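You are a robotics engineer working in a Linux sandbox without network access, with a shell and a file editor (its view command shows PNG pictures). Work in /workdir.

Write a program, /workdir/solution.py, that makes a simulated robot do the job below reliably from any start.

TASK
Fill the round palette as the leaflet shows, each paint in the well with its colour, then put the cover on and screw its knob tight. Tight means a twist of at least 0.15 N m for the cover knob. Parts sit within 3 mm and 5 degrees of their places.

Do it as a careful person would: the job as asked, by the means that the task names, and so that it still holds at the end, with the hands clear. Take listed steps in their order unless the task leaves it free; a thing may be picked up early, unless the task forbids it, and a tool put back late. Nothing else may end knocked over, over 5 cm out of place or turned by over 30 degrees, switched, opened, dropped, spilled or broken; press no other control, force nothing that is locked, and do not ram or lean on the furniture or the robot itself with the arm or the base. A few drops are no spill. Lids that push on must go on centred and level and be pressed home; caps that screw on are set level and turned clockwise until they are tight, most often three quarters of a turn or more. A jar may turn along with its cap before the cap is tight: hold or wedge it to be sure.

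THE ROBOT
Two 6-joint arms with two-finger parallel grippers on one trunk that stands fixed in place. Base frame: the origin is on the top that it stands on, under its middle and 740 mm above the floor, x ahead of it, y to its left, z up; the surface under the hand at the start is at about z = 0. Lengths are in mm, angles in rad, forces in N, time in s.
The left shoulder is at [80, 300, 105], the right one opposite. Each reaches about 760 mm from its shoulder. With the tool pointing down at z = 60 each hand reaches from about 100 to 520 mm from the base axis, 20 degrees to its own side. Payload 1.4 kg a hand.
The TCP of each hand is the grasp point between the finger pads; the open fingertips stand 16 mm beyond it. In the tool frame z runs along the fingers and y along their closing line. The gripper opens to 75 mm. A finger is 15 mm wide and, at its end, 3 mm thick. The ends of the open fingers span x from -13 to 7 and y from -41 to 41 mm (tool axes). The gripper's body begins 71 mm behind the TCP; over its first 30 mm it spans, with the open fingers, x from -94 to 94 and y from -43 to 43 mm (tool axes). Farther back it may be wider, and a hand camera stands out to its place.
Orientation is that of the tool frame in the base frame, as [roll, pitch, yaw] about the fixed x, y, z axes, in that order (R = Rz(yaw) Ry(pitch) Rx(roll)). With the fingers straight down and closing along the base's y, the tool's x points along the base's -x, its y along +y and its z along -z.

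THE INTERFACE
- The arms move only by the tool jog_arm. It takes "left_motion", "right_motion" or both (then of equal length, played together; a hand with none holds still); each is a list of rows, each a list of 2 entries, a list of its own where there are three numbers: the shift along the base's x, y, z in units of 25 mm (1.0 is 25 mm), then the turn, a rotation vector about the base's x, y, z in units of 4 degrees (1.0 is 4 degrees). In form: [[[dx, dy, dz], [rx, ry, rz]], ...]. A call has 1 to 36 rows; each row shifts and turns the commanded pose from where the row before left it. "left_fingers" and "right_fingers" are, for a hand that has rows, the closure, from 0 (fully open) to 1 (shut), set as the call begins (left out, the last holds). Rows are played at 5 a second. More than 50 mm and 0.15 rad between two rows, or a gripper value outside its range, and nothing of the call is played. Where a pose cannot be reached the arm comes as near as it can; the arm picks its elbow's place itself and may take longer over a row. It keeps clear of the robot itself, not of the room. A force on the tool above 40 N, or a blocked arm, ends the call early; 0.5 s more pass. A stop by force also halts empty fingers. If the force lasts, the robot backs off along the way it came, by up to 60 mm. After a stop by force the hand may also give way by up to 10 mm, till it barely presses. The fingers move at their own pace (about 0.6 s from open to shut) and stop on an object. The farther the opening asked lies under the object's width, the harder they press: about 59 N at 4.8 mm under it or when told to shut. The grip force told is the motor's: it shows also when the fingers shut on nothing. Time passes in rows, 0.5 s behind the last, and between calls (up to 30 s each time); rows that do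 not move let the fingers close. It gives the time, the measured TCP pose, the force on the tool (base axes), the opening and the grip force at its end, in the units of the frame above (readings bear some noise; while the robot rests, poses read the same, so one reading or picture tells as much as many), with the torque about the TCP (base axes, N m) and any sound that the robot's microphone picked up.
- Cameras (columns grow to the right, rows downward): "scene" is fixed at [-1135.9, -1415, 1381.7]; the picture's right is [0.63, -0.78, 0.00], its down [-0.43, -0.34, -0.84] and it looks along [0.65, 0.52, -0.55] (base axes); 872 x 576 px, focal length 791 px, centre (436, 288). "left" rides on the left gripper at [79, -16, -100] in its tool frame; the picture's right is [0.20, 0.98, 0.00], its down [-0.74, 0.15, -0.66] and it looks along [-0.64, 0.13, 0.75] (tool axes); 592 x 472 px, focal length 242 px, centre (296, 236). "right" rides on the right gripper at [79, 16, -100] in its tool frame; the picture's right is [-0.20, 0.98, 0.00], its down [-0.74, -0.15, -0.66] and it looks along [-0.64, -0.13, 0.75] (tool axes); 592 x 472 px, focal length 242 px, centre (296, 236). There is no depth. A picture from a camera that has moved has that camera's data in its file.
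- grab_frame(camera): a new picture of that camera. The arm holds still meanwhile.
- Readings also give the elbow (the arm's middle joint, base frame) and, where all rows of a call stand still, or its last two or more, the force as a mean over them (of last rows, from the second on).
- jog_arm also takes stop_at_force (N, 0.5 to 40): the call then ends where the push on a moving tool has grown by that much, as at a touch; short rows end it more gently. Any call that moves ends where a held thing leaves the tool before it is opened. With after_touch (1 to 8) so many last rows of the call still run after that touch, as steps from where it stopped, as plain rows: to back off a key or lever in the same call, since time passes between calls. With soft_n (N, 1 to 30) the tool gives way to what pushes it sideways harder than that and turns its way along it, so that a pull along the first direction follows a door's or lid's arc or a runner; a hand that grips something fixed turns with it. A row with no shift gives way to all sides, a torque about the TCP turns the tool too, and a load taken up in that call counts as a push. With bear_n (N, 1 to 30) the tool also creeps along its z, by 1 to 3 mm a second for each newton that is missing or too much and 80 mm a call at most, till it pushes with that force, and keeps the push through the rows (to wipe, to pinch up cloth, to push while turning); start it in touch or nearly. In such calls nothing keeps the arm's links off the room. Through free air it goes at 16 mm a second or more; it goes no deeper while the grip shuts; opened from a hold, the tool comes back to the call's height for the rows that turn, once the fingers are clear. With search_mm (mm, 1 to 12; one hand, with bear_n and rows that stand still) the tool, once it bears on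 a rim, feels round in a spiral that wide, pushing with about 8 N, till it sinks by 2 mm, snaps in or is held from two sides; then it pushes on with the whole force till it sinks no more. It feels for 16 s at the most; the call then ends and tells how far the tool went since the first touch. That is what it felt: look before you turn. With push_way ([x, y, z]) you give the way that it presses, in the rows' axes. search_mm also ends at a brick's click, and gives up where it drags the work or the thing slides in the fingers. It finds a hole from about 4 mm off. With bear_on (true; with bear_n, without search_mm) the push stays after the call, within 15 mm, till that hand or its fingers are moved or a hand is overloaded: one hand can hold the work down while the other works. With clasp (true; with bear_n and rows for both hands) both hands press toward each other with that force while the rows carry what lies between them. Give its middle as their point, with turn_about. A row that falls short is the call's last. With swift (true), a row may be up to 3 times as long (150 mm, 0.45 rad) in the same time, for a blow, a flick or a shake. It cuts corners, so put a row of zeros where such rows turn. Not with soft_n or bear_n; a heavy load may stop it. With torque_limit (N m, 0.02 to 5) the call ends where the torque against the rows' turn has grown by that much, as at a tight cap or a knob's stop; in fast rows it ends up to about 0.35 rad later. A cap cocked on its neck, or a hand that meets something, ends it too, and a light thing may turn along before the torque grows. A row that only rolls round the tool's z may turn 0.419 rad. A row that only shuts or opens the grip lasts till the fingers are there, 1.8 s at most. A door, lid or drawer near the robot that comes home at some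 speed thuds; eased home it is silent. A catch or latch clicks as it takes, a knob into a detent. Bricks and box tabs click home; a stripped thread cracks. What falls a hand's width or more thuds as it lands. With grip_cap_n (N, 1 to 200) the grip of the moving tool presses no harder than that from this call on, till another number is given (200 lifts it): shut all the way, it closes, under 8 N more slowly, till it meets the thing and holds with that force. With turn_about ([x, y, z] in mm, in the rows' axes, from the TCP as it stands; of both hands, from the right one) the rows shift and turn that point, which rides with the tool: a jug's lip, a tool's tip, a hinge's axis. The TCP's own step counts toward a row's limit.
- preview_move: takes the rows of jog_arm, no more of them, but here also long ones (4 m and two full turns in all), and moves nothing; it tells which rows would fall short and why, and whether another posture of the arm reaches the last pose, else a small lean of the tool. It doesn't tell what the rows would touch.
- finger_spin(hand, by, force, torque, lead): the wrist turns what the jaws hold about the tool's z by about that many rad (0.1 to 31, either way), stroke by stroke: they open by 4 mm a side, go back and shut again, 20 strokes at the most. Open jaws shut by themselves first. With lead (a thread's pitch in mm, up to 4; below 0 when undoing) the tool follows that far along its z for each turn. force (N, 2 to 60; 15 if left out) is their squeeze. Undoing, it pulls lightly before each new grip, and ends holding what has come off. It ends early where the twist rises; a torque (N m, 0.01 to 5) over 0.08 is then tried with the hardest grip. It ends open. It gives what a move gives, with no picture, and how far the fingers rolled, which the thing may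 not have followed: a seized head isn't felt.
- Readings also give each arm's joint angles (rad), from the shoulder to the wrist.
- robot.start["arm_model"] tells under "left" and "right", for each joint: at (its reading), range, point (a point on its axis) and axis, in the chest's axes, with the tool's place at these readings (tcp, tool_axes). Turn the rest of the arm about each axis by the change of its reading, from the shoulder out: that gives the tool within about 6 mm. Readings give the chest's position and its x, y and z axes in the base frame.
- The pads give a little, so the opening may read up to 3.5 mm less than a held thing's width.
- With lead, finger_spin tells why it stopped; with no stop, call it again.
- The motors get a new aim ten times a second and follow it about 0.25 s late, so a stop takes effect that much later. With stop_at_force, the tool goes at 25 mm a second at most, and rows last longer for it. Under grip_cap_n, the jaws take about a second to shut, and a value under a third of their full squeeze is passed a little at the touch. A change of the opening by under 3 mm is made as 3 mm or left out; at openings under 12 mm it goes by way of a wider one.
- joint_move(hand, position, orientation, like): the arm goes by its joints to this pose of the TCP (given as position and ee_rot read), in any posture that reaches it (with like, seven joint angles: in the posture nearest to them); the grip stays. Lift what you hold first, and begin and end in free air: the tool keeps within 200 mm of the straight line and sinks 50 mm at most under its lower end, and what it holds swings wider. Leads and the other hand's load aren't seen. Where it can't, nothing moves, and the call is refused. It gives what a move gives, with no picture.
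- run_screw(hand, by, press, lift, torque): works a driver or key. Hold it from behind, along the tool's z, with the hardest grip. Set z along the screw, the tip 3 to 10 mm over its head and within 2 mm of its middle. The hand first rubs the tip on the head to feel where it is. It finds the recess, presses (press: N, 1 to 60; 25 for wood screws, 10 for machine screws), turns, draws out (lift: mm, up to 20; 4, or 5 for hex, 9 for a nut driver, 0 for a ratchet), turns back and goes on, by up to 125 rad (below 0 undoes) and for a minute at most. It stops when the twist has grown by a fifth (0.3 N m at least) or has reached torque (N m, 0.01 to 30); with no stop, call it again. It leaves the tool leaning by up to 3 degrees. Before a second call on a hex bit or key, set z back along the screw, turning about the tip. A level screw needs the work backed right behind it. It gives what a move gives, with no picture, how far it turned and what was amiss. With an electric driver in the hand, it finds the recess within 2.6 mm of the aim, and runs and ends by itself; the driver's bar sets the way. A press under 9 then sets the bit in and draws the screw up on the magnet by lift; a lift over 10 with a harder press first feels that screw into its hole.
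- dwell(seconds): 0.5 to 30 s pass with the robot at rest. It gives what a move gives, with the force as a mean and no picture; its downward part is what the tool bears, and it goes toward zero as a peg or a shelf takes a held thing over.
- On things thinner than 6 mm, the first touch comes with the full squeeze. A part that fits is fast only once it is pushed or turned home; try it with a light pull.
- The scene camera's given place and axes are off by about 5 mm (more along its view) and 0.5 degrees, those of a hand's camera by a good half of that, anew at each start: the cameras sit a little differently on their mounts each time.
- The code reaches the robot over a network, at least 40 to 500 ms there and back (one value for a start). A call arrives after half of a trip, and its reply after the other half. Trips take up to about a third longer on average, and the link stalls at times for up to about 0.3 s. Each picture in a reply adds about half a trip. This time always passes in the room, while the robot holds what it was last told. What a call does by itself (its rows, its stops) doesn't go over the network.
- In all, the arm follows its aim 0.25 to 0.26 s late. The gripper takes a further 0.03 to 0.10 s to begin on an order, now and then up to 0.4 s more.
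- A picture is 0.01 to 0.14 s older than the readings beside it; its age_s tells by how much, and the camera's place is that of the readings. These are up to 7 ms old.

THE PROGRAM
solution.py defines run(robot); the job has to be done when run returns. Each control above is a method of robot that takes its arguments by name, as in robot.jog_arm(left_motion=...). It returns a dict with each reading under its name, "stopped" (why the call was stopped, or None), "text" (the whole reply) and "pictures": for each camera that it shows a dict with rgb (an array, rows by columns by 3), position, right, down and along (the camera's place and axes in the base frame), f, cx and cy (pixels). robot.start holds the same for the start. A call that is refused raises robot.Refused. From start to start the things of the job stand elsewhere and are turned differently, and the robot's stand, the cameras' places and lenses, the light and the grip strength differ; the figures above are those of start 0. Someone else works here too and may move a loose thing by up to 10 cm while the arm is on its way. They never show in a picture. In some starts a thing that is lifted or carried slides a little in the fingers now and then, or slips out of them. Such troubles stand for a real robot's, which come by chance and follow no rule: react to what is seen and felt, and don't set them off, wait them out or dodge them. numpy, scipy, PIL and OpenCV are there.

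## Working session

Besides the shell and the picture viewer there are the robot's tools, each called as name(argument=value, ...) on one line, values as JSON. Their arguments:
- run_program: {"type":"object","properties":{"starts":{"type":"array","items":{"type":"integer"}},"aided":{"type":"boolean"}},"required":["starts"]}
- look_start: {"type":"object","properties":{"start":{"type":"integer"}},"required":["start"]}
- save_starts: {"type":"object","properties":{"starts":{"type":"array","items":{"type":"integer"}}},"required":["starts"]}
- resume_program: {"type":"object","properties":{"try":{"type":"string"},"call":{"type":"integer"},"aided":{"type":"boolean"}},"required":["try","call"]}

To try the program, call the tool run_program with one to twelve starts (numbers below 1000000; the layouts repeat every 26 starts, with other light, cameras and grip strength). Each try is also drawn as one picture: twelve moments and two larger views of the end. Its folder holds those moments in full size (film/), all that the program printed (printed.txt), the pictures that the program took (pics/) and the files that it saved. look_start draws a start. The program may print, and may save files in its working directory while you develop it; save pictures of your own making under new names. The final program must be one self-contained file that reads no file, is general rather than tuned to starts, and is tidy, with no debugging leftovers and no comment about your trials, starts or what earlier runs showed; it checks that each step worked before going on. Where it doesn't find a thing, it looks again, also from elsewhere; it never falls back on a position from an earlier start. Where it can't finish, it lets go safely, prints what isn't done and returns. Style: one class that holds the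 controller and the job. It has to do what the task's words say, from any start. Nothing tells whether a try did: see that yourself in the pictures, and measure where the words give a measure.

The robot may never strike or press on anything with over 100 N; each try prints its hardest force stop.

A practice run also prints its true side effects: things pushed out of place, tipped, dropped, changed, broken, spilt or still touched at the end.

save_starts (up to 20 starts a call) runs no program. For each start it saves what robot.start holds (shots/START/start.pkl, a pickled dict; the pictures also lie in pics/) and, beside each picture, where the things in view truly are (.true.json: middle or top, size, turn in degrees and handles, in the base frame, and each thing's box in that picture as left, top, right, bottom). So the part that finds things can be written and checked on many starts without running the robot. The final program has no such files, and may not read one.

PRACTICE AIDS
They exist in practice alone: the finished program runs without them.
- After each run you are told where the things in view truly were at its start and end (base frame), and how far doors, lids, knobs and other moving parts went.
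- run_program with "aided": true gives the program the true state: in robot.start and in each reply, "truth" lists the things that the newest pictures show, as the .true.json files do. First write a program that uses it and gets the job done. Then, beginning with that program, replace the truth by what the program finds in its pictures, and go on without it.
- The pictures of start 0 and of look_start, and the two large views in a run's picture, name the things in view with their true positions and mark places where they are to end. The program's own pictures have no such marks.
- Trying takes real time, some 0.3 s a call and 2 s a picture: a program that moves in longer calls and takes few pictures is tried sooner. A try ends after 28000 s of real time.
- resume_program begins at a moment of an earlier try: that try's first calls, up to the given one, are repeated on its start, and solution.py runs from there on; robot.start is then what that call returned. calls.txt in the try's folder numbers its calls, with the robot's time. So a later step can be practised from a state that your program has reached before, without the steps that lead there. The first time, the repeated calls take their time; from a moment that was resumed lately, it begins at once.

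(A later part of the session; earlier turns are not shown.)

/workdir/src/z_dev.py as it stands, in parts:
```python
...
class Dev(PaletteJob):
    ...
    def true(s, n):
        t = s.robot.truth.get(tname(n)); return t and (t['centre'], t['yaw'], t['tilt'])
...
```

```bash
cd /workdir && cat src/f_job.py src/g_knob.py src/h_main.py src/z_dev.py src/z_full.py
```

```text
    # ------------------------------------------------------------ fetching

    def survey(self, wanted):
        """Look round the table until the wanted things are found, first with the nearer hand."""
        for nearer, (hand, *lookout) in itertools.product((True, False), LOOKOUTS):
            missing = [name for name in wanted if name not in self.known]
            if any(((name in PANS or name == "knob") == (hand == "left")) == nearer for name in missing):
                self.take_turn(hand)
                with contextlib.suppress(OutOfReach):
                    self.travel(hand, self.lookout(hand, *lookout), None if self.arms[hand].held else OPEN_WIDTH)
                self.see_all(self.look(hand), missing)

    def find(self, *names):
        self.survey(names)
        for name in names:
            if name not in self.known:
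                raise Failure(f"{title_of(name)} is nowhere to be seen")

    def grips(self, hand, name):
        """Whether the fingers are as far apart as that part is wide."""
        return abs(self.readings[hand + "_grip_width"] - WIDTH[kind_of(name)]) < 5

    def pick(self, hand, name, hold):
        """Take a part from the table, unless it turns out to lie somewhere else."""
        arm, pose = self.arms[hand], self.known[name]
        self.take_turn(hand)
        self.travel(hand, raised(pose @ hold, 36), WIDTH[kind_of(name)] + 22)
        for height in (36, 20, 0, 0, 0):
            if height < 36:
                self.settle(hand, raised(pose @ hold, height), 8 if height else 12)
            view = self.look(hand)
            if height == 36:
                self.see_all(view, [name])
            seen = self.see_part(view, name)
            if seen is None:
                del self.known[name]
            if seen is None or length((seen - pose)[:2, 3]) > 25:
                return
            pose = upright(*seen[:3, 3], yaw_of(seen if name in PANS else pose))
            error = difference(view.tool, pose @ hold)
            if height == 0 and length(error[3:5]) < 1.5 and abs(error[5]) < 1.0:
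                break
        arm.held, arm.grip = name, inverse(view.tool) @ pose
        arm.grip[1, 3] = 0
        self.set_fingers(hand, 0)
        if not self.grips(hand, name):
            raise Failure("the fingers did not close on it")
        self.lift(hand, 30)
        self.check_load(self.look(hand))

    def check_load(self, view):
        if not (self.grips(view.hand, self.arms[view.hand].held) and self.see_load(view)):
            raise Failure("it is no longer in the fingers")

    def release(self, hand, gap):
        arm = self.arms[hand]
        self.set_fingers(hand, WIDTH[kind_of(arm.held)] + 2 * gap)
        arm.held = None

    def set_down(self, hand):
        """Put the held part on a free spot where the right hand can take it."""
        arm = self.arms[hand]
        name = arm.held
        spot = self.free_spot(hand, name, inverse(arm.grip))
        if spot is None:
            raise Failure("there is no free spot for it")
        self.travel(hand, raised(spot @ inverse(arm.grip), 34))
        view = self.look(hand)
        self.see_all(view)
        self.check_load(view)
        self.settle(hand, raised(spot @ inverse(arm.grip), 0.5), 6)
        self.release(hand, 8)
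        self.known[name] = spot
        self.lift(hand, 30)

    def fetch(self, name):
        """Get a part into the right hand, held so that it can be fitted."""
        for _ in range(10):
            holder = next((hand for hand in HANDS if self.arms[hand].held), None)
            if holder is None:
                self.find("palette", name)
                hand, hold = self.plan_grip(name)
                self.pick(hand, name, hold)
            elif holder == "right" and self.seat_for(name, inverse(self.arms[holder].grip)) is not None:
                return
            else:
                self.set_down(holder)
        raise Failure("it could not be taken")

    # ------------------------------------------------------------ fitting

    def over_seat(self, seat, z):
        """The tool pose that holds the right hand's part over a seat, with its foot at z."""
        return raised(self.known["palette"] @ seat, z - seat[2, 3]) @ inverse(self.arms["right"].grip)

    def sight(self):
        """Look at the palette and the held part.  Tells whether the palette is where it was."""
        view, before = self.look("right"), self.known["palette"]
        seen = self.see_palette(view)
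        self.check_load(view)
        if seen is None:
            del self.known["palette"]
        return seen is not None and length((seen - before)[:2, 3]) < 10

    def approach(self, name):
        """Bring the held part to just above its seat.  Gives the seat."""
        for _ in range(4):
            self.find("palette")
            seat = self.seat_for(name, inverse(self.arms["right"].grip))
            if seat is None:
                raise Failure("its seat is out of reach")
            self.travel("right", self.over_seat(seat, clearing_z(name)))
            if self.sight():
                self.settle("right", self.over_seat(seat, MOUTH_Z[kind_of(name)] + 6), 10)
                if self.sight():
                    return seat
                self.lift("right", clearing_z(name) - MOUTH_Z[kind_of(name)])
        raise Failure("the palette does not stay in its place")

    def load_z(self):
        return (self.tool_pose("right") @ self.arms["right"].grip)[2, 3]

    def shake_down(self, seat, z, width):
        """Lower the held part to z, shaking it so that it finds its way in."""
        end = self.aim_at("right", self.over_seat(seat, z))
        path = np.linspace(self.arms["right"].aim, end, max(round(self.load_z() - z), 2))
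        widths = np.r_[np.full(len(path), width), np.linspace(width, 0.3, 6)]
        self.play("right", self.shaken(np.vstack([path, [end] * 6]), widths))

    def gauge_depth(self, z):
        """The held part rests with its foot at z: that tells how far it is from the camera."""
        arm, view = self.arms["right"], self.look("right")
        palette = self.see_palette(view)
        self.check_load(view)
        if palette is not None:
            part = view.tool @ arm.grip
            ray = carry(part, [0, 0, HEIGHT[kind_of(arm.held)]]) - view.pose[:3, 3]
            excess = (inverse(palette) @ part)[2, 3] - z
            if 1 < abs(excess) < 7:
                arm.grip = inverse(view.tool) @ frame(-ray * excess / ray[2]) @ part

    def insert(self, name):
        """Lower the held part into its seat, feeling round for it if it sits up on the edge."""
        seat, mouth, sink = self.approach(name), MOUTH_Z[kind_of(name)], SINK[kind_of(name)]
        for attempt, offset in enumerate(np.vstack([np.zeros((2, 3)), 1.6 * spokes(6)])):
            aim = seat @ frame(offset + ([-0.6, 0, 0] if name in PANS else 0))
            self.shake_down(aim, mouth - sink - 3, 2.3 if attempt else 1.6)
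            if self.load_z() < mouth - sink / 2:
                return seat
            self.gauge_depth(mouth - 0.5)
            self.lift("right", 16)
            self.settle("right", self.over_seat(seat, mouth + 6), 8)
            if not self.sight():
                seat = self.approach(name)
        raise Failure("it does not go into its seat")

    def fit_part(self, name):
        """Put a paint or the cover into its place, and check that it sits there."""
        self.fetch(name)
        seat = self.insert(name)
        if name == "cover":
            self.shake_down(seat, RIM_Z - 3, 1.2)
        self.release("right", 4)
        self.seated[name] = seat
        del self.known[name]
        for _ in range(2):
            self.lift("right", 30)
            if self.see_seated(self.look("right"), name):
                return
        del self.seated[name]
        raise Failure("it does not sit in its seat")

    # ------------------------------------------------------------ screwing the knob

    def at_knob(self, z, yaw):
        """The tool pose that grips the knob on the post, with its foot at z."""
        return upright(*self.known["palette"][:2, 3], z, yaw) @ hold_of("knob", 0)

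    def stroke_yaws(self, z):
        """The yaws through which the right hand can turn the knob, in clockwise order."""
        x, y = self.known["palette"][:2, 3] - self.arms["right"].base[:2]
        yaws = np.arctan2(y, x) + np.arange(105, -106, -5) * DEG
        yaws = [yaw for yaw in yaws if self.can_work("right", self.at_knob(z, yaw), 4)]
        if len(yaws) < 6:
            raise Failure("the post is out of reach")
        return yaws

    def twist(self, angle, pace, push=0.0, **options):
        """Turn the hand clockwise about the post, following the thread.  Tells whether it got there."""
        x, y = self.known["palette"][:2, 3]
        tool = upright(-x, -y, -push) @ self.tool_pose("right")
        turns = np.linspace(0, angle, int(angle / pace) + 2)[1:]
        path = [self.aim_at("right", upright(x, y, -PITCH * turn / (2 * np.pi), -turn) @ tool)
                for turn in turns]
        try:
            self.play("right", path, **options)
        except Failure:
            return False
        return True

    def takes_twist(self, friction):
        """Whether the gripped knob stands a twist without turning on."""
        for angle in (0.06, 0.08, 0.1):
            self.twist(angle, 0.02)
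            if self.readings["right_moment"][2] > friction + TWIST:
                return True
        return False

    def screw_knob(self):
        """Set the knob on the post and turn it, stroke by stroke, until it is down and tight."""
        if "knob" not in self.seated:
            self.fetch("knob")
            self.seated["knob"] = self.insert("knob")
            self.arms["right"].held = None
            del self.known["knob"]
        down, z, drags, turned = seat_of("knob")[2, 3], MOUTH_Z["knob"] - SINK["knob"], [], 0.0
        for _ in range(60):
            yaws, start = self.stroke_yaws(z), yaw_of(self.tool_pose("right") @ TOOL_DOWN)
            tight = False
            if self.grips("right", "knob"):
                angle = max(wrapped(start - yaws[len(yaws) // 2]) + yaws[len(yaws) // 2] - yaws[-1], 0.1)
                if self.twist(angle, 0.125 if z > down + 1.5 else 0.07, 2.0, torque_limit=TWIST):
                    drags.append(self.readings["right_moment"][2])
                else:
                    tight = self.takes_twist(np.clip(np.median(drags or [0.1]), 0, 0.2))
                turned += angle
            self.set_fingers("right", WIDTH["knob"] + 14)
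            yaw = yaw_of(self.tool_pose("right") @ TOOL_DOWN)
            back = np.linspace(yaws[-1] + wrapped(yaw - yaws[-1] - 2) + 2, yaws[0], 16)
            self.play("right", self.paced("right", [self.aim_at("right", self.at_knob(z + 1, yaw)) for yaw in back], 25))
            self.settle("right", self.at_knob(z, yaws[0]), 6)
            z = self.see_knob(self.look("right"), z)
            if z is None:
                del self.seated["knob"]
                raise Failure("it is not on the post")
            if tight and z < down + 1.2:
                return
            if turned > 70:
                break
            self.set_fingers("right", 0)
        raise Failure("it does not come tight")

    # ------------------------------------------------------------ the job

    def begin(self):
        for hand in HANDS:
            picture = self.readings["pictures"][hand]
            self.see_fingers(self.new_view(hand, picture))
            self.see_all(self.new_view(hand, picture), THINGS)
        self.survey(THINGS)

    def recover(self, name):
        """After a mishap: get the working hand into free air, and see what has become of the part."""
        hand = self.working
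        arm = self.arms[hand]
        self.readings = self.robot.dwell(seconds=1.0)
        if arm.held and not self.grips(hand, name):
            self.known.pop(name, None)
            arm.held = None
        self.lift(hand, max(110 - self.tool_pose(hand)[2, 3], 10))
        if not arm.held:
            self.set_fingers(hand, OPEN_WIDTH)
        view = self.look(hand)
        self.see_all(view, [name])

    def do(self, name):
        """Fit one part, beginning again after each mishap."""
        for attempt in range(4):
            try:
                if attempt:
                    self.recover(name)
                return self.screw_knob() if name == "knob" else self.fit_part(name)
            except (Failure, self.robot.Refused) as failure:
                reason = failure
                print(f"{title_of(name)}: {reason}")
        raise Failure(reason)

    def leave(self):
        """Put down what is still held, and draw both hands back."""
        for hand in HANDS:
            try:
                if self.arms[hand].held:
                    self.set_down(hand)
                self.lift(hand, 30)
                self.travel(hand, self.lookout(hand, *REST))
            except (Failure, self.robot.Refused) as failure:
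                print(f"the {hand} hand can't draw back: {failure}")

    def run(self):
        undone = list(PARTS)
        try:
            self.begin()
            while undone:
                self.do(undone[0])
                undone.pop(0)
        except (Failure, self.robot.Refused) as failure:
            print(f"Not done: {', '.join(map(title_of, undone))} ({failure}).")
        else:
            print("The palette is filled, its cover is on and the knob is tight.")
        self.leave()


import pickle, time
np.set_printoptions(suppress=True, linewidth=170, precision=2)
def tname(n): return {'palette':'round palette','cover':'palette cover','knob':'cover knob'}.get(n) or f"{n} paint {kind_of(n)}"
class Spy:
    def __init__(s, robot):
        s.robot, s.start, s.Refused, s.n, s.truth, s.log = robot, robot.start, robot.Refused, 0, {}, []
    def __getattr__(s, name):
        def call(**kw):
            s.n += 1; r = getattr(s.robot, name)(**kw)
            for t in r.get('truth') or []: s.truth[t['name']] = t
            s.log.append((s.n, name, kw, {k: v for k, v in r.items() if k != 'pictures'}))
            return r
        return call
def show(p): return 'None' if p is None else f"{p[:3,3]} yaw {yaw_of(p)/DEG:.1f} lean {lean_of(p)/DEG:.1f}"
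def showd(d): return f"rot {d[:3]/DEG} pos {d[3:]}"
class Dev(PaletteJob):
    views = []; lines = []; last_error = None; last_fit = None; events = []
    def note(s, *a): s.lines.append(' '.join([f"[{s.robot.n} t={s.readings['time']:.0f}]"] + [str(x) for x in a]))
    def event(s, *a): s.note('!!', *a); s.events.append(s.lines[-1])
    def true(s, n):
        t = s.robot.truth.get(tname(n)); return t and (t['centre'], t['yaw'], t['tilt'])
    def q(s): return 'q %.2f' % (s.last_fit.quality if s.last_fit else -1)
    def see_load(s, view):
        before = s.arms[view.hand].grip; s.slid = False; ok = super().see_load(view); a = s.arms[view.hand]
        (s.event if s.slid or not ok else s.note)('load', a.held, ok, showd(difference(a.grip, before)), s.q(), 'w', view.width, 'SLID' if s.slid else '', s.true(a.held))
        return ok
    def plan_grip(s, name):
        t = time.time(); r = super().plan_grip(name)
        s.note('plan', name, r[0], show(r[1] @ TOOL_DOWN), 'at', show(s.known[name]), '%.1fs' % (time.time() - t)); return r
    def settle(s, hand, tool, rows=14):
        super().settle(hand, tool, rows); s.note('settle', showd(difference(s.tool_pose(hand), tool)))
    def shake_down(s, seat, z, width):
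        super().shake_down(seat, z, width); s.note('shaken to %.1f z %.1f' % (z, s.load_z()), s.readings['right_contact_force'])
    def gauge_depth(s, z):
        g = s.arms['right'].grip; super().gauge_depth(z); s.event('gauge', s.arms['right'].held, showd(difference(s.arms['right'].grip, g)), s.true(s.arms['right'].held))
    def see_seated(s, view, name):
        ok = super().see_seated(view, name); (s.note if ok else s.event)('seated', name, ok, s.q(), s.last_error, s.true(name)); return ok
    def see_knob(s, view, z):
        z = super().see_knob(view, z); s.note('knob z', z, s.q(), s.true('knob'), s.true('palette')); return z
    def twist(s, angle, pace, push=0.0, **o):
        ok = super().twist(angle, pace, push, **o); s.note('twist %.2f' % angle, ok, s.readings['right_moment'], s.readings['right_contact_force'], s.readings['right_gripper_force']); return ok
    def takes_twist(s, friction):
        ok = super().takes_twist(friction); s.event('takes twist', ok, 'friction', friction, 'read', s.readings['right_moment'][2]); return ok
    def recover(s, name):
        s.event('recover', name, s.true(name)); super().recover(name); s.event('recovered', show(s.known.get(name)), s.true(name))
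    def do(s, name):
        if s.CP: s.checkpoint(name)
        return super().do(name)
    CP = True
    def look(s, hand):
        v = super().look(hand)
        s.views.append(dict(n=s.robot.n, hand=hand, readings={k: x for k, x in s.readings.items() if k != 'pictures'}, state=s.state.copy(), cov=s.covariance.astype(np.float32), known=dict(s.known), seated=dict(s.seated), held=s.arms[hand].held, grip=s.arms[hand].grip))
        return v
    def dump(s):
        pickle.dump((s.robot.start, s.robot.log, s.views), open('log.pkl', 'wb'))
        open('notes.txt', 'w').write('\n'.join(s.lines) + '\n')
    def checkpoint(s, tag):
        pickle.dump({k: v for k, v in s.__dict__.items() if k not in ('robot', 'views', 'last_fit')}, open(f'cp_{tag}.pkl', 'wb'))
        s.note('checkpoint', tag)
def resumed(robot, path):
    J = Dev.__new__(Dev); J.__dict__.update(pickle.load(open(path, 'rb'))); J.robot = Spy(robot); J.robot.start = None
    return J
def run(robot):
    J = Dev(Spy(robot))
    try:
        J.run()
    finally:
        J.dump()
```

```bash
cd /workdir && cat devlib.py && for s in 4 5 8 13; do echo "=== $s"; cat runs/015_start$s/printed.txt; grep -E '!!|plan' runs/015_start$s/notes.txt | cut -c1-200 | head -40; done
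```

```text
import pickle,json,importlib,numpy as np,cv2
from core import *
import core
np.set_printoptions(suppress=True,linewidth=170,precision=2)
class Fake:
    def __init__(s,st): s.start=st
def tname(n): return {'palette':'round palette','cover':'palette cover','knob':'cover knob'}.get(n) or f"{n} paint {kind_of(n)}"
def truth(T,n):
    for t in T:
        if t['name']==tname(n): return upright(*t['centre'][:2],t['foot_top_z'][0],(t['yaw']+(90 if n=='palette' else 0))*DEG)
def draw(view,items,mask=None,scale=2):
    im=np.clip(view.rgb*1.2,0,255).astype(np.uint8)
    if mask is not None: im[mask==0,2]=120
    im=cv2.resize(im,None,fx=scale,fy=scale,interpolation=cv2.INTER_CUBIC)
    for outline,pose in items:
        px,n,sh=PaletteJob.edge_pixels(PaletteJob,view,'pot',placed(pose,outline))
        for p in px[sh]:
            if np.abs(p).max()<2000: cv2.circle(im,tuple(int(v) for v in p*scale),1,(0,255,0),-1)
    return np.ascontiguousarray(im[::-1,::-1,::-1])
import glob,os
from PIL import Image
def load_run(d):
    st,log,views=pickle.load(open(d+'/log.pkl','rb'))
    files=[f for f in sorted(glob.glob(d+'/pics/*.png'),key=lambda f:int(os.path.basename(f).split('_')[0])) if 'scene' not in f and not os.path.basename(f).startswith('000_')]
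    for v,f in zip(views,files): v['file']=f
    J=PaletteJob(Fake(st))
    for h in HANDS: J.see_fingers(J.new_view(h,st['pictures'][h]))
    return J,log,views[:len(files)]
def get_view(J,v,restore=True):
    h=v['hand']; J.readings=v['readings']; J.arms[h].held=v['held']; J.arms[h].grip=v['grip']; J.seated=dict(v['seated'])
    if restore: J.state=v['state'].copy(); J.covariance=v['cov'].astype(float); J.known=dict(v['known'])
    pic=dict(J.robot.start['pictures'][h]); pic['rgb']=np.array(Image.open(v['file']).convert('RGB'))
    return J.new_view(h,pic)
def crop(view,items,at,scale=4,size=460,mask=None):
    im=draw(view,items,mask,scale); c=(np.array([592,472])-project(view,at))*scale
    return cv2.getRectSubPix(im,(size,size),tuple(c))
def sheet(ims,cols,out='tmp/a.png'):
    ims=list(ims)+[ims[0]*0]*(-len(ims)%cols)
    cv2.imwrite(out,np.vstack([np.hstack(ims[i:i+cols]) for i in range(0,len(ims),cols)]))
def show(p): return 'None' if p is None else f"{p[:3,3]} yaw {yaw_of(p)/DEG:.1f} lean {lean_of(p)/DEG:.1f}"
def load_resumed(base,d):
    J,_,_=load_run(base)
    st,log,vs=pickle.load(open(d+'/log.pkl','rb'))
    files=[f for f in sorted(glob.glob(d+'/pics/*.png'),key=lambda f:int(os.path.basename(f).split('_')[0])) if 'scene' not in f and not os.path.basename(f).startswith('000_')]
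    for v,f in zip(vs,files[-len(vs):]): v['file']=f
    return J,log,vs
=== 4
the grey pot: the right arm fell short
the grey pot: it could not be taken
The palette is filled, its cover is on and the knob is tight.
[17 t=26] plan black right [ 0.   0.  25.5] yaw -75.0 lean 0.0 at [ 137.09 -399.44    0.  ] yaw -2.7 lean 0.0 1.2s
[34 t=60] !! load black True rot [ 0.11  3.02 -0.  ] pos [ 0.64 -0.49  1.71] q 0.88 w 25.3 SLID ([409.0, -171.0, 31.0], 71.0, 1)
[34 t=60] !! gauge black rot [ 0.11  3.02 -0.  ] pos [ 3.02  0.09 -1.53] ([409.0, -171.0, 31.0], 71.0, 1)
[39 t=71] !! gauge black rot [ 0.03  0.01 -0.05] pos [ 0.11 -0.09  0.  ] ([412.0, -169.0, 31.0], 71.0, 4)
[49 t=84] plan grey right [ 0.   0.  25.5] yaw 0.0 lean 0.0 at [ 193.37 -248.67    0.  ] yaw -0.7 lean 0.0 0.4s
[56 t=88] plan grey right [ 0.   0.  25.5] yaw -45.0 lean 0.0 at [ 163.43 -315.14    0.  ] yaw 1.1 lean 0.0 0.7s
[61 t=98] !! recover grey ([164.0, -328.0, 10.0], -67.0, 0)
[65 t=104] !! recovered [ 155.34 -329.45    0.  ] yaw 3.3 lean 0.0 ([164.0, -328.0, 10.0], -67.0, 0)
[71 t=104] plan grey right [ 0.   0.  25.5] yaw -60.0 lean 0.0 at [ 155.34 -329.45    0.  ] yaw 3.3 lean 0.0 0.8s
[95 t=136] plan grey right [ 0.   0.  25.5] yaw -60.0 lean 0.0 at [ 155.83 -329.58    0.  ] yaw -0.1 lean 0.0 0.8s
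[117 t=164] plan grey right [ 0.   0.  25.5] yaw -60.0 lean 0.0 at [ 156.42 -329.13    0.  ] yaw 0.2 lean 0.0 0.9s
[139 t=193] plan grey right [ 0.   0.  25.5] yaw -60.0 lean 0.0 at [ 156.79 -329.92    0.  ] yaw -0.2 lean 0.0 0.7s
[161 t=221] plan grey right [ 0.   0.  25.5] yaw -60.0 lean 0.0 at [ 156.39 -330.13    0.  ] yaw 0.1 lean 0.0 0.7s
[183 t=250] plan grey right [ 0.   0.  25.5] yaw -60.0 lean 0.0 at [ 156.61 -329.41    0.  ] yaw -0.0 lean 0.0 0.7s
[205 t=278] plan grey right [ 0.   0.  25.5] yaw -60.0 lean 0.0 at [ 155.87 -329.31    0.  ] yaw -0.4 lean 0.0 0.8s
[227 t=307] plan grey right [ 0.   0.  25.5] yaw -60.0 lean 0.0 at [ 156.89 -330.02    0.  ] yaw -0.3 lean 0.0 0.7s
[249 t=336] plan grey right [ 0.   0.  25.5] yaw -60.0 lean 0.0 at [ 156.54 -329.99    0.  ] yaw -0.3 lean 0.0 0.8s
[271 t=365] plan grey right [ 0.   0.  25.5] yaw -60.0 lean 0.0 at [ 156.87 -329.87    0.  ] yaw -0.2 lean 0.0 0.9s
[277 t=377] !! recover grey ([164.0, -328.0, 10.0], -67.0, 0)
[281 t=383] !! recovered [ 155.49 -330.45    0.  ] yaw 0.2 lean 0.0 ([164.0, -328.0, 10.0], -67.0, 0)
[287 t=383] plan grey right [ 0.   0.  25.5] yaw -60.0 lean 0.0 at [ 155.49 -330.45    0.  ] yaw 0.2 lean 0.0 0.7s
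[309 t=410] plan grey right [ 0.   0.  25.5] yaw -60.0 lean 0.0 at [ 156.82 -330.24    0.  ] yaw -0.4 lean 0.0 0.8s
[331 t=439] plan grey right [ 0.   0.  25.5] yaw -60.0 lean 0.0 at [ 156.94 -330.05    0.  ] yaw -0.1 lean 0.0 0.7s
[353 t=467] plan grey right [ 0.   0.  25.5] yaw -60.0 lean 0.0 at [ 156.71 -329.98    0.  ] yaw -0.1 lean 0.0 0.8s
[375 t=496] plan grey right [ 0.   0.  25.5] yaw -60.0 lean 0.0 at [ 156.33 -330.01    0.  ] yaw -0.1 lean 0.0 0.7s
[397 t=525] plan grey right [ 0.   0.  25.5] yaw -60.0 lean 0.0 at [ 155.28 -329.39    0.  ] yaw -0.2 lean 0.0 0.7s
[419 t=553] plan grey right [ 0.   0.  25.5] yaw -60.0 lean 0.0 at [ 156.9  -330.23    0.  ] yaw -0.2 lean 0.0 0.8s
[441 t=582] plan grey right [ 0.   0.  25.5] yaw -60.0 lean 0.0 at [ 156.68 -330.22    0.  ] yaw -0.1 lean 0.0 0.8s
[456 t=611] !! gauge grey rot [ 0.07 -0.03 -0.  ] pos [-0.04 -0.01  0.  ] ([414.0, -219.0, 31.0], -65.0, 1)
[463 t=624] plan brown right [ 0.   0.  25.5] yaw -45.0 lean 0.0 at [ 204.77 -512.78    0.  ] yaw -13.9 lean 0.0 0.0s
[482 t=661] plan pink left [ 0.   0.  25.5] yaw -90.0 lean 0.0 at [335.98 204.95   0.  ] yaw 12.1 lean 0.0 0.1s
[501 t=697] plan pink right [ 0.   0.  25.5] yaw 90.0 lean 0.0 at [180. -40.   0.] yaw 15.0 lean 0.0 1.1s
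[518 t=731] plan red right [ 0.   0.  25.5] yaw 90.0 lean 0.0 at [399.62 -21.28   0.  ] yaw 2.7 lean 0.0 0.0s
[539 t=771] plan orange left [ 0.   -4.13 21.92] yaw -90.0 lean 16.0 at [515.86  76.58   0.  ] yaw -38.7 lean 0.0 0.1s
[558 t=810] plan orange right [ 0.   0.  25.5] yaw 90.0 lean 0.0 at [180. -40.   0.] yaw -30.0 lean 0.0 1.1s
[575 t=842] plan yellow right [ 0.   0.  25.5] yaw 90.0 lean 0.0 at [206.07  85.04   0.  ] yaw -16.6 lean 0.0 0.0s
[594 t=881] !! gauge yellow rot [ 0.03 -0.03 -0.04] pos [ 2.05  0.43 -2.84] ([471.0, -194.0, 31.0], 5.0, 0)
[599 t=890] !! gauge yellow rot [ 0.04 -0.05 -0.01] pos [-0.04 -0.02 -0.02] ([471.0, -192.0, 31.0], 5.0, 1)
[606 t=904] plan green right [ 0.   0.  25.5] yaw -90.0 lean 0.0 at [470.36 -19.43   0.  ] yaw 10.5 lean 0.0 0.0s
[627 t=945] plan teal left [ 0.   0.  25.5] yaw -90.0 lean 0.0 at [309.77 106.41   0.  ] yaw -21.3 lean 0.0 0.1s
=== 5
the brown pot: there is no way to take it and bring it to its seat
the brown pot: there is no way to take it and bring it to its seat
the brown pot: there is no way to take it and bring it to its seat
the brown pot: there is no way to take it and bring it to its seat
Not done: the brown pot, the pink pan, the red pan, the orange pan, the yellow pan, the green pan, the teal pan, the blue pan, the purple pan, the cover, the knob (there is no way to take it and bring it to its seat).
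[25 t=37] plan black right [ 0.   0.  25.5] yaw -45.0 lean 0.0 at [ 153.75 -315.1     0.  ] yaw -3.2 lean 0.0 1.8s
[36 t=53] !! load black True rot [ 0.75  0.73 -0.  ] pos [-3.57 -1.13  6.11] q 0.85 w 25.3 SLID ([272.0, -91.0, 89.0], 11.0, 1)
[45 t=66] plan grey right [ 0.   0.  25.5] yaw 75.0 lean 0.0 at [  52.72 -175.1     0.  ] yaw -0.3 lean 0.0 0.3s
[130 t=94] !! recover brown ([123.0, -372.0, 10.0], -114.0, 0)
[134 t=105] !! recovered [ 113.74 -370.4     0.  ] yaw -3.2 lean 0.0 ([123.0, -372.0, 10.0], -114.0, 0)
[202 t=105] !! recover brown ([123.0, -372.0, 10.0], -114.0, 0)
[206 t=115] !! recovered [ 113.7 -370.3    0. ] yaw -6.7 lean 0.0 ([123.0, -372.0, 10.0], -114.0, 0)
[274 t=115] !! recover brown ([123.0, -372.0, 10.0], -114.0, 0)
[278 t=125] !! recovered [ 114.12 -369.96    0.  ] yaw -8.4 lean 0.0 ([123.0, -372.0, 10.0], -114.0, 0)
=== 8
the black pot: the right arm fell short
the grey pot: the right arm fell short
the brown pot: the right arm fell short
the brown pot: the right arm fell short
the orange pan: the fingers did not close on it
the orange pan: stopped in row 4 (left hand): the force on the tool passed its limit at 41 N (the readings are from after the stop); the commanded pose is now the measured one
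the orange pan: stopped in row 3 (left hand): the force on the tool passed its limit at 42 N (the readings are from after the stop); the commanded pose is now the measured one
the orange pan: stopped in row 2 (left hand): the force on the tool passed its limit at 40 N (the readings are from after the stop); the commanded pose is now the measured one
Not done: the orange pan, the yellow pan, the green pan, the teal pan, the blue pan, the purple pan, the cover, the knob (stopped in row 2 (left hand): the force on the tool passed its limit at 40 N (the readings are from after the stop); the commanded pose is now the measured one).
[24 t=44] plan black right [ 0.   0.  25.5] yaw 90.0 lean 0.0 at [  46.09 -152.78    0.  ] yaw -2.3 lean 0.0 0.6s
[29 t=52] !! recover black ([55.0, -153.0, 10.0], -61.0, 0)
[33 t=57] !! recovered [  50.95 -151.07    0.  ] yaw 0.0 lean 0.0 ([55.0, -153.0, 10.0], -61.0, 0)
[35 t=57] plan black right [ 0.   0.  25.5] yaw 75.0 lean 0.0 at [  50.95 -151.07    0.  ] yaw 0.0 lean 0.0 0.2s
[58 t=91] plan grey right [ 0.   0.  25.5] yaw 75.0 lean 0.0 at [ 74.74 -97.18   0.  ] yaw 0.1 lean 0.0 0.2s
[63 t=98] !! recover grey ([76.0, -100.0, 10.0], -112.0, 0)
[67 t=103] !! recovered [ 72.44 -99.67   0.  ] yaw -3.4 lean 0.0 ([76.0, -100.0, 10.0], -112.0, 0)
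[71 t=103] plan grey right [ 0.   0.  25.5] yaw 60.0 lean 0.0 at [ 72.44 -99.67   0.  ] yaw -3.4 lean 0.0 0.3s
[88 t=131] !! gauge grey rot [ 0.05 -0.08  0.03] pos [ 1.95  0.27 -2.45] ([259.0, -70.0, 31.0], 124.0, 2)
[96 t=143] plan brown right [ 0.   0.  25.5] yaw 105.0 lean 0.0 at [ -43.72 -248.73    0.  ] yaw -5.9 lean 0.0 0.1s
[106 t=160] !! recover brown ([6.0, -239.0, 59.0], -71.0, 2)
[109 t=163] !! recovered [ -39.84 -241.81    0.  ] yaw -13.2 lean 0.0 ([7.0, -240.0, 94.0], -71.0, 2)
[110 t=164] !! recover brown ([19.0, -232.0, 94.0], -67.0, 2)
[113 t=166] !! recovered [ -39.84 -241.81    0.  ] yaw -13.2 lean 0.0 ([19.0, -232.0, 104.0], -67.0, 2)
[119 t=179] !! gauge brown rot [ 0.   -0.04  0.01] pos [ 2.55  0.68 -3.43] ([225.0, -46.0, 31.0], -11.0, 0)
[128 t=198] plan pink left [ 0.   0.  25.5] yaw 90.0 lean 0.0 at [254.1  309.75   0.  ] yaw -12.0 lean 0.0 1.7s
[139 t=214] !! load pink True rot [-0.21  0.02  0.26] pos [ 0.39 -0.05  4.21] q 0.95 w 37.6 SLID ([174.0, 102.0, 42.0], -147.0, 1)
[142 t=220] plan pink right [ 0.   0.  25.5] yaw -90.0 lean 0.0 at [180. 100.   0.] yaw -150.0 lean 0.0 0.0s
[152 t=238] !! load pink True rot [-1.3  -1.05  0.02] pos [1.2  0.31 3.99] q 0.98 w 38.8 SLID ([175.0, 103.0, 25.0], -148.0, 1)
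[160 t=252] plan red left [ 0.   0.  25.5] yaw -90.0 lean 0.0 at [265.71 122.5    0.  ] yaw -4.7 lean 0.0 0.1s
[179 t=285] plan red right [ 0.   0.  25.5] yaw 90.0 lean 0.0 at [180. 100.   0.] yaw 30.0 lean 0.0 0.0s
[199 t=323] plan orange left [ 0.   0.  25.5] yaw -90.0 lean 0.0 at [405.26 206.76   0.  ] yaw 8.9 lean 0.0 0.1s
[211 t=344] !! recover orange ([414.0, 229.0, 10.0], 11.0, 0)
[215 t=349] !! recovered [424.53 218.3    0.  ] yaw 9.7 lean 0.0 ([415.0, 230.0, 10.0], 12.0, 0)
[215 t=349] plan orange left [ 0.   0.  25.5] yaw -90.0 lean 0.0 at [424.53 218.3    0.  ] yaw 9.7 lean 0.0 0.1s
[220 t=355] !! recover orange ([415.0, 230.0, 10.0], 12.0, 0)
[224 t=360] !! recovered [422.14 218.03   0.  ] yaw 9.6 lean 0.0 ([415.0, 230.0, 10.0], 12.0, 0)
[224 t=360] plan orange left [ 0.   0.  25.5] yaw -90.0 lean 0.0 at [422.14 218.03   0.  ] yaw 9.6 lean 0.0 0.1s
[231 t=370] !! recover orange ([415.0, 230.0, 10.0], 12.0, 0)
[235 t=374] !! recovered [423.15 217.45   0.  ] yaw 9.6 lean 0.0 ([415.0, 230.0, 10.0], 12.0, 0)
[235 t=374] plan orange left [ 0.   0.  25.5] yaw -90.0 lean 0.0 at [423.15 217.45   0.  ] yaw 9.6 lean 0.0 0.1s
=== 13
the grey pot: stopped in row 7 (left hand): the arm was blocked (forearm on something outside); the commanded pose is now the measured one
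the grey pot: the right arm fell short
the grey pot: the right arm fell short
the grey pot: the right arm fell short
Not done: the grey pot, the brown pot, the pink pan, the red pan, the orange pan, the yellow pan, the green pan, the teal pan, the blue pan, the purple pan, the cover, the knob (the right arm fell short).
[22 t=43] plan black right [ 0.   0.  25.5] yaw -30.0 lean 0.0 at [ 255.85 -407.92    0.  ] yaw 2.8 lean 0.0 0.7s
[44 t=69] plan grey right [ 0.   0.  25.5] yaw 15.0 lean 0.0 at [ 116.98 -237.55    0.  ] yaw 1.2 lean 0.0 2.1s
[82 t=143] !! recover grey ([125.0, -238.0, 10.0], -71.0, 0)
[86 t=146] !! recovered None ([125.0, -238.0, 10.0], -71.0, 0)
[97 t=157] plan grey right [ 0.   0.  25.5] yaw 15.0 lean 0.0 at [ 118.49 -240.94    0.  ] yaw 0.9 lean 0.0 0.4s
[102 t=164] !! recover grey ([125.0, -238.0, 10.0], -71.0, 0)
[106 t=169] !! recovered [ 119.04 -240.88    0.  ] yaw -0.1 lean 0.0 ([125.0, -238.0, 10.0], -71.0, 0)
[143 t=169] plan grey right [ 2.09  0.   22.35] yaw 0.0 lean 8.0 at [ 119.04 -240.88    0.  ] yaw -0.1 lean 0.0 4.3s
[144 t=173] !! recover grey ([125.0, -238.0, 10.0], -71.0, 0)
[148 t=177] !! recovered [ 117.93 -240.77    0.  ] yaw 0.4 lean 0.0 ([125.0, -238.0, 10.0], -71.0, 0)
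[153 t=177] plan grey right [ 0.   0.  25.5] yaw 15.0 lean 0.0 at [ 117.93 -240.77    0.  ] yaw 0.4 lean 0.0 0.5s
```

```bash
cd /workdir && ls runs/015_start8 runs/015_start8/film; sed -n '/^199/,/^216/p' runs/015_start8/calls.txt | cut -c1-260; grep -n '^\[19[0-9]\|^\[20[0-9]\|^\[21[0-9]' runs/015_start8/notes.txt | cut -c1-220
```

```text
runs/015_start8:
calls.txt
cp_black.pkl
cp_brown.pkl
cp_grey.pkl
cp_orange.pkl
cp_pink.pkl
cp_red.pkl
film
film.png
log.pkl
notes.txt
pics
printed.txt
solution.py

runs/015_start8/film:
00_0s.png
01_26s.png
02_48s.png
03_73s.png
04_94s.png
05_118s.png
06_141s.png
07_179s.png
08_214s.png
09_272s.png
10_320s.png
11_382s.png
199 322.7 s grab_frame
200 325.1 s jog_arm
201 328.4 s jog_arm
202 328.5 s grab_frame
203 331.5 s jog_arm
204 331.6 s grab_frame
205 335.2 s jog_arm
206 335.2 s grab_frame
207 338.7 s jog_arm
208 338.8 s grab_frame
209 342.2 s jog_arm
210 342.2 s grab_frame
211 343.9 s jog_arm
212 345.4 s dwell
213 347.4 s jog_arm
214 349.0 s jog_arm
215 349.1 s grab_frame
216 350.8 s jog_arm
85:[191 t=306] load red True rot [ 0.03 -0.33  0.14] pos [-0.08 -0.2  -0.07] q 1.00 w 37.8  ([175.0, 104.0, 33.0], 32.0, 0)
86:[193 t=311] load red True rot [-0.01 -0.1  -0.18] pos [ 0.08 -0.07 -0.02] q 0.91 w 37.8  ([236.0, -123.0, 55.0], -94.0, 1)
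87:[194 t=315] settle rot [-0.42 -0.02  0.14] pos [-0.4   0.51 -0.07]
88:[195 t=315] load red True rot [-0.02 -0.08  0.14] pos [-0.13 -0.03 -0.01] q 0.81 w 37.8  ([239.0, -121.0, 39.0], -95.0, 0)
89:[196 t=320] shaken to 8.8 z 10.7 [-1.7, -0.1, 0.3]
90:[199 t=323] seated red True q 1.00 [ 0.02  0.01  0.    0.63 -0.06 -1.31] ([240.0, -121.0, 22.0], -95.0, 0)
91:[199 t=323] checkpoint orange
92:[199 t=323] plan orange left [ 0.   0.  25.5] yaw -90.0 lean 0.0 at [405.26 206.76   0.  ] yaw 8.9 lean 0.0 0.1s
93:[203 t=332] settle rot [-0.75 -0.5   0.01] pos [-0.36 -0.67  8.56]
94:[205 t=335] settle rot [-1.53 -1.64 -0.81] pos [-0.37 -3.43 22.57]
95:[207 t=339] settle rot [-1.43 -0.83 -0.81] pos [-1.56 -2.96 21.26]
96:[209 t=342] settle rot [-1.23 -0.08 -1.03] pos [-2.81 -3.73 17.2 ]
97:[211 t=344] !! recover orange ([414.0, 229.0, 10.0], 11.0, 0)
98:[215 t=349] !! recovered [424.53 218.3    0.  ] yaw 9.7 lean 0.0 ([415.0, 230.0, 10.0], 12.0, 0)
99:[215 t=349] plan orange left [ 0.   0.  25.5] yaw -90.0 lean 0.0 at [424.53 218.3    0.  ] yaw 9.7 lean 0.0 0.1s
100:[218 t=354] settle rot [ 1.53  5.09 -1.7 ] pos [-24.81   3.54   7.63]
```

```bash
cd /workdir && python3 -c "
import json,glob
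for s in range(26):
    T=json.load(open(glob.glob(f'shots/{s}/pics/*scene.true.json')[0]))
    T=T if isinstance(T,list) else T.get('things',T)
    if s==0: print([t['name'] for t in T]); print([t for t in T if 'leaf' in t['name']])
    L=[t for t in T if 'leaf' in t['name']][0]; P=[t for t in T if t['name']=='round palette'][0]
    S=[t for t in T if 'sauc' in t['name']]
    print(s,L['centre'],L['yaw'],L['size'],P['centre'],S and S[0]['centre'])
"
```

```text
['round palette', 'blue paint pan', 'red paint pan', 'green paint pan', 'yellow paint pan', 'purple paint pan', 'orange paint pan', 'teal paint pan', 'pink paint pan', 'grey paint pot', 'black paint pot', 'brown paint pot', 'palette cover', 'cover knob', 'palette leaflet', 'saucer']
[{'name': 'palette leaflet', 'centre': [644.0, -154.0, 133.0], 'size': [420.0, 193.0, 265.0], 'yaw': -92.0, 'tilt': 0, 'foot_top_z': [0.0, 265.0], 'box': [428, 184, 552, 318]}]
0 [644.0, -154.0, 133.0] -92.0 [420.0, 193.0, 265.0] [337.0, -202.0, 35.0] [57.0, -535.0, 14.0]
1 [594.0, -156.0, 133.0] -91.0 [420.0, 193.0, 265.0] [316.0, -147.0, 35.0] [7.0, -485.0, 14.0]
2 [644.0, -207.0, 133.0] -90.0 [420.0, 193.0, 265.0] [353.0, -192.0, 35.0] [57.0, -535.0, 14.0]
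3 [594.0, -165.0, 133.0] -89.0 [420.0, 193.0, 265.0] [322.0, -160.0, 35.0] [7.0, -485.0, 14.0]
4 [641.0, -209.0, 133.0] -91.0 [420.0, 193.0, 265.0] [396.0, -194.0, 35.0] [57.0, -535.0, 14.0]
5 [526.0, 9.0, 133.0] -89.0 [420.0, 193.0, 265.0] [260.0, -113.0, 35.0] []
6 [638.0, -200.0, 133.0] -90.0 [420.0, 193.0, 265.0] [365.0, -207.0, 35.0] [57.0, -535.0, 14.0]
7 [648.0, -254.0, 133.0] -90.0 [420.0, 193.0, 265.0] [401.0, -211.0, 35.0] [57.0, -535.0, 14.0]
8 [488.0, -50.0, 133.0] -90.0 [420.0, 193.0, 265.0] [246.0, -48.0, 35.0] []
9 [650.0, -170.0, 133.0] -90.0 [420.0, 193.0, 265.0] [369.0, -203.0, 35.0] [57.0, -535.0, 14.0]
10 [647.0, -170.0, 133.0] -90.0 [420.0, 193.0, 265.0] [341.0, -213.0, 35.0] [57.0, -535.0, 14.0]Traceback (most recent call last):
  File "<string>", line 7, in <module>
    L=[t for t in T if 'leaf' in t['name']][0]; P=[t for t in T if t['name']=='round palette'][0]
      ~~~~~~~~~~~~~~~~~~~~~~~~~~~~~~~~~~~~~^^^
IndexError: list index out of range
```

View /workdir/runs/015_start8/film/11_382s.png

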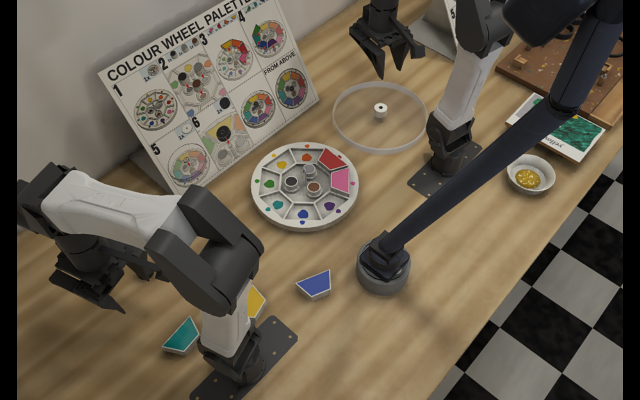

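```bash
cd /workdir && cat > dev32.py <<'E'
import json,glob
def things(s):
    out={}
    for f in sorted(glob.glob(f'shots/{s}/pics/*.true.json')):
        T=json.load(open(f)); T=T if isinstance(T,list) else T.get('things',T)
        for t in T: out[t['name']]=t
    return out
if __name__=='__main__':
  for s in range(26):
    T=things(s); g=lambda n: T.get(n) and [int(v) for v in T[n]['centre'][:2]]
    print(s,'leaf',g('palette leaflet'),T['palette leaflet']['yaw'],'pal',g('round palette'),'sauc',g('saucer'),'cover',g('palette cover'),'knob',g('cover knob'),[n for n in T if 'paint' not in n and n not in('palette leaflet','round palette','saucer','palette cover','cover knob')])
E
python3 dev32.py
```

```text
0 leaf [644, -154] -92.0 pal [337, -202] sauc [57, -535] cover [408, -466] knob [462, 195] []
1 leaf [594, -156] -91.0 pal [316, -147] sauc [7, -485] cover [352, -462] knob [396, 213] []
2 leaf [644, -207] -90.0 pal [353, -192] sauc [57, -535] cover [400, -471] knob [539, 117] []
3 leaf [594, -165] -89.0 pal [322, -160] sauc [7, -485] cover [361, -461] knob [504, 187] []
4 leaf [641, -209] -91.0 pal [396, -194] sauc [57, -535] cover [407, -466] knob [444, 202] []
5 leaf [526, 9] -89.0 pal [260, -113] sauc None cover [360, -401] knob [406, 295] []
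6 leaf [638, -200] -90.0 pal [365, -207] sauc [57, -535] cover [393, -468] knob [355, 213] []
7 leaf [648, -254] -90.0 pal [401, -211] sauc [57, -535] cover [412, -496] knob [568, 64] []
8 leaf [488, -50] -90.0 pal [246, -48] sauc None cover [256, -314] knob [332, 304] []
9 leaf [650, -170] -90.0 pal [369, -203] sauc [57, -535] cover [418, -467] knob [487, 188] []
10 leaf [647, -170] -90.0 pal [341, -213] sauc [57, -535] cover [413, -486] knob [468, 140] []Traceback (most recent call last):
  File "/workdir/dev32.py", line 11, in <module>
    print(s,'leaf',g('palette leaflet'),T['palette leaflet']['yaw'],'pal',g('round palette'),'sauc',g('saucer'),'cover',g('palette cover'),'knob',g('cover knob'),[n for n in T if 'paint' not in n and n not in('palette leaflet','round palette','saucer','palette cover','cover knob')])
                                        ~^^^^^^^^^^^^^^^^^^^
KeyError: 'palette leaflet'
```

```bash
cd /workdir && cat > dev32.py <<'E'
import json,glob
def things(s):
    out={}
    for f in sorted(glob.glob(f'shots/{s}/pics/*.true.json')):
        T=json.load(open(f)); T=T if isinstance(T,list) else T.get('things',T)
        for t in T: out[t['name']]=t
    return out
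if __name__=='__main__':
  for s in range(26):
    T=things(s); g=lambda n: T.get(n) and [int(v) for v in T[n]['centre'][:2]]
    print(s,'leaf',g('palette leaflet'),T.get('palette leaflet',{}).get('yaw'),'pal',g('round palette'),'sauc',g('saucer'),'cover',g('palette cover'),'knob',g('cover knob'),[n for n in T if 'paint' not in n and n not in('palette leaflet','round palette','saucer','palette cover','cover knob')], len(T))
E
python3 dev32.py; python3 - <<'E'
import cv2,numpy as np
ims=[cv2.resize(cv2.imread(f'/workdir/shots/{s}/pics/'+[f for f in sorted(__import__('os').listdir(f'/workdir/shots/{s}/pics')) if f.endswith('scene.png')][0])[100:500,200:800],None,fx=.66,fy=.66,interpolation=cv2.INTER_AREA) for s in (0,5,8,11,13,14,15,16,17,19,22,23)]
cv2.imwrite('/workdir/tmp/a.png',np.vstack([np.hstack(ims[i:i+4]) for i in (0,4,8)]))
E
```

```text
0 leaf [644, -154] -92.0 pal [337, -202] sauc [57, -535] cover [408, -466] knob [462, 195] [] 16
1 leaf [594, -156] -91.0 pal [316, -147] sauc [7, -485] cover [352, -462] knob [396, 213] [] 15
2 leaf [644, -207] -90.0 pal [353, -192] sauc [57, -535] cover [400, -471] knob [539, 117] [] 14
3 leaf [594, -165] -89.0 pal [322, -160] sauc [7, -485] cover [361, -461] knob [504, 187] [] 15
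4 leaf [641, -209] -91.0 pal [396, -194] sauc [57, -535] cover [407, -466] knob [444, 202] [] 16
5 leaf [526, 9] -89.0 pal [260, -113] sauc None cover [360, -401] knob [406, 295] [] 14
6 leaf [638, -200] -90.0 pal [365, -207] sauc [57, -535] cover [393, -468] knob [355, 213] [] 16
7 leaf [648, -254] -90.0 pal [401, -211] sauc [57, -535] cover [412, -496] knob [568, 64] [] 16
8 leaf [488, -50] -90.0 pal [246, -48] sauc None cover [256, -314] knob [332, 304] [] 15
9 leaf [650, -170] -90.0 pal [369, -203] sauc [57, -535] cover [418, -467] knob [487, 188] [] 14
10 leaf [647, -170] -90.0 pal [341, -213] sauc [57, -535] cover [413, -486] knob [468, 140] [] 15
11 leaf None None pal [337, -202] sauc [57, -535] cover [415, -507] knob [467, 221] ['unfinished study'] 16
12 leaf [638, -200] -90.0 pal [389, -221] sauc [57, -535] cover [412, -465] knob [570, 102] [] 16
13 leaf [646, -233] -91.0 pal [341, -200] sauc [57, -535] cover [414, -454] knob [426, 64] [] 16
14 leaf [646, -208] -89.0 pal [359, -185] sauc [57, -535] cover [404, -485] knob [566, 181] [] 16
15 leaf [627, -110] -89.0 pal [364, -205] sauc [57, -535] cover [479, -460] knob [509, 177] [] 16
16 leaf None None pal [350, -210] sauc [57, -535] cover [453, -500] knob [539, 161] ['unfinished study'] 16
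17 leaf [572, -54] -89.0 pal [296, -154] sauc None cover [368, -456] knob [459, 206] [] 14
18 leaf [593, -242] -91.0 pal [333, -149] sauc None cover [348, -405] knob [519, 137] [] 14
19 leaf [639, -200] -91.0 pal [361, -212] sauc [57, -535] cover [410, -462] knob [563, 107] [] 14
20 leaf [644, -168] -88.0 pal [324, -202] sauc [57, -535] cover [404, -482] knob [558, 168] [] 15
21 leaf [633, -116] -93.0 pal [364, -207] sauc [57, -535] cover [412, -515] knob [470, 193] [] 15
22 leaf [638, -200] -90.0 pal [329, -189] sauc [57, -535] cover [402, -466] knob [587, 101] [] 16
23 leaf [638, -204] -90.0 pal [385, -196] sauc [57, -535] cover [405, -460] knob [589, 54] [] 16
24 leaf [652, -233] -90.0 pal [388, -202] sauc [57, -535] cover [419, -462] knob [532, 172] [] 16
25 leaf [644, -194] -92.0 pal [380, -191] sauc [57, -535] cover [401, -444] knob [483, 207] [] 16
```

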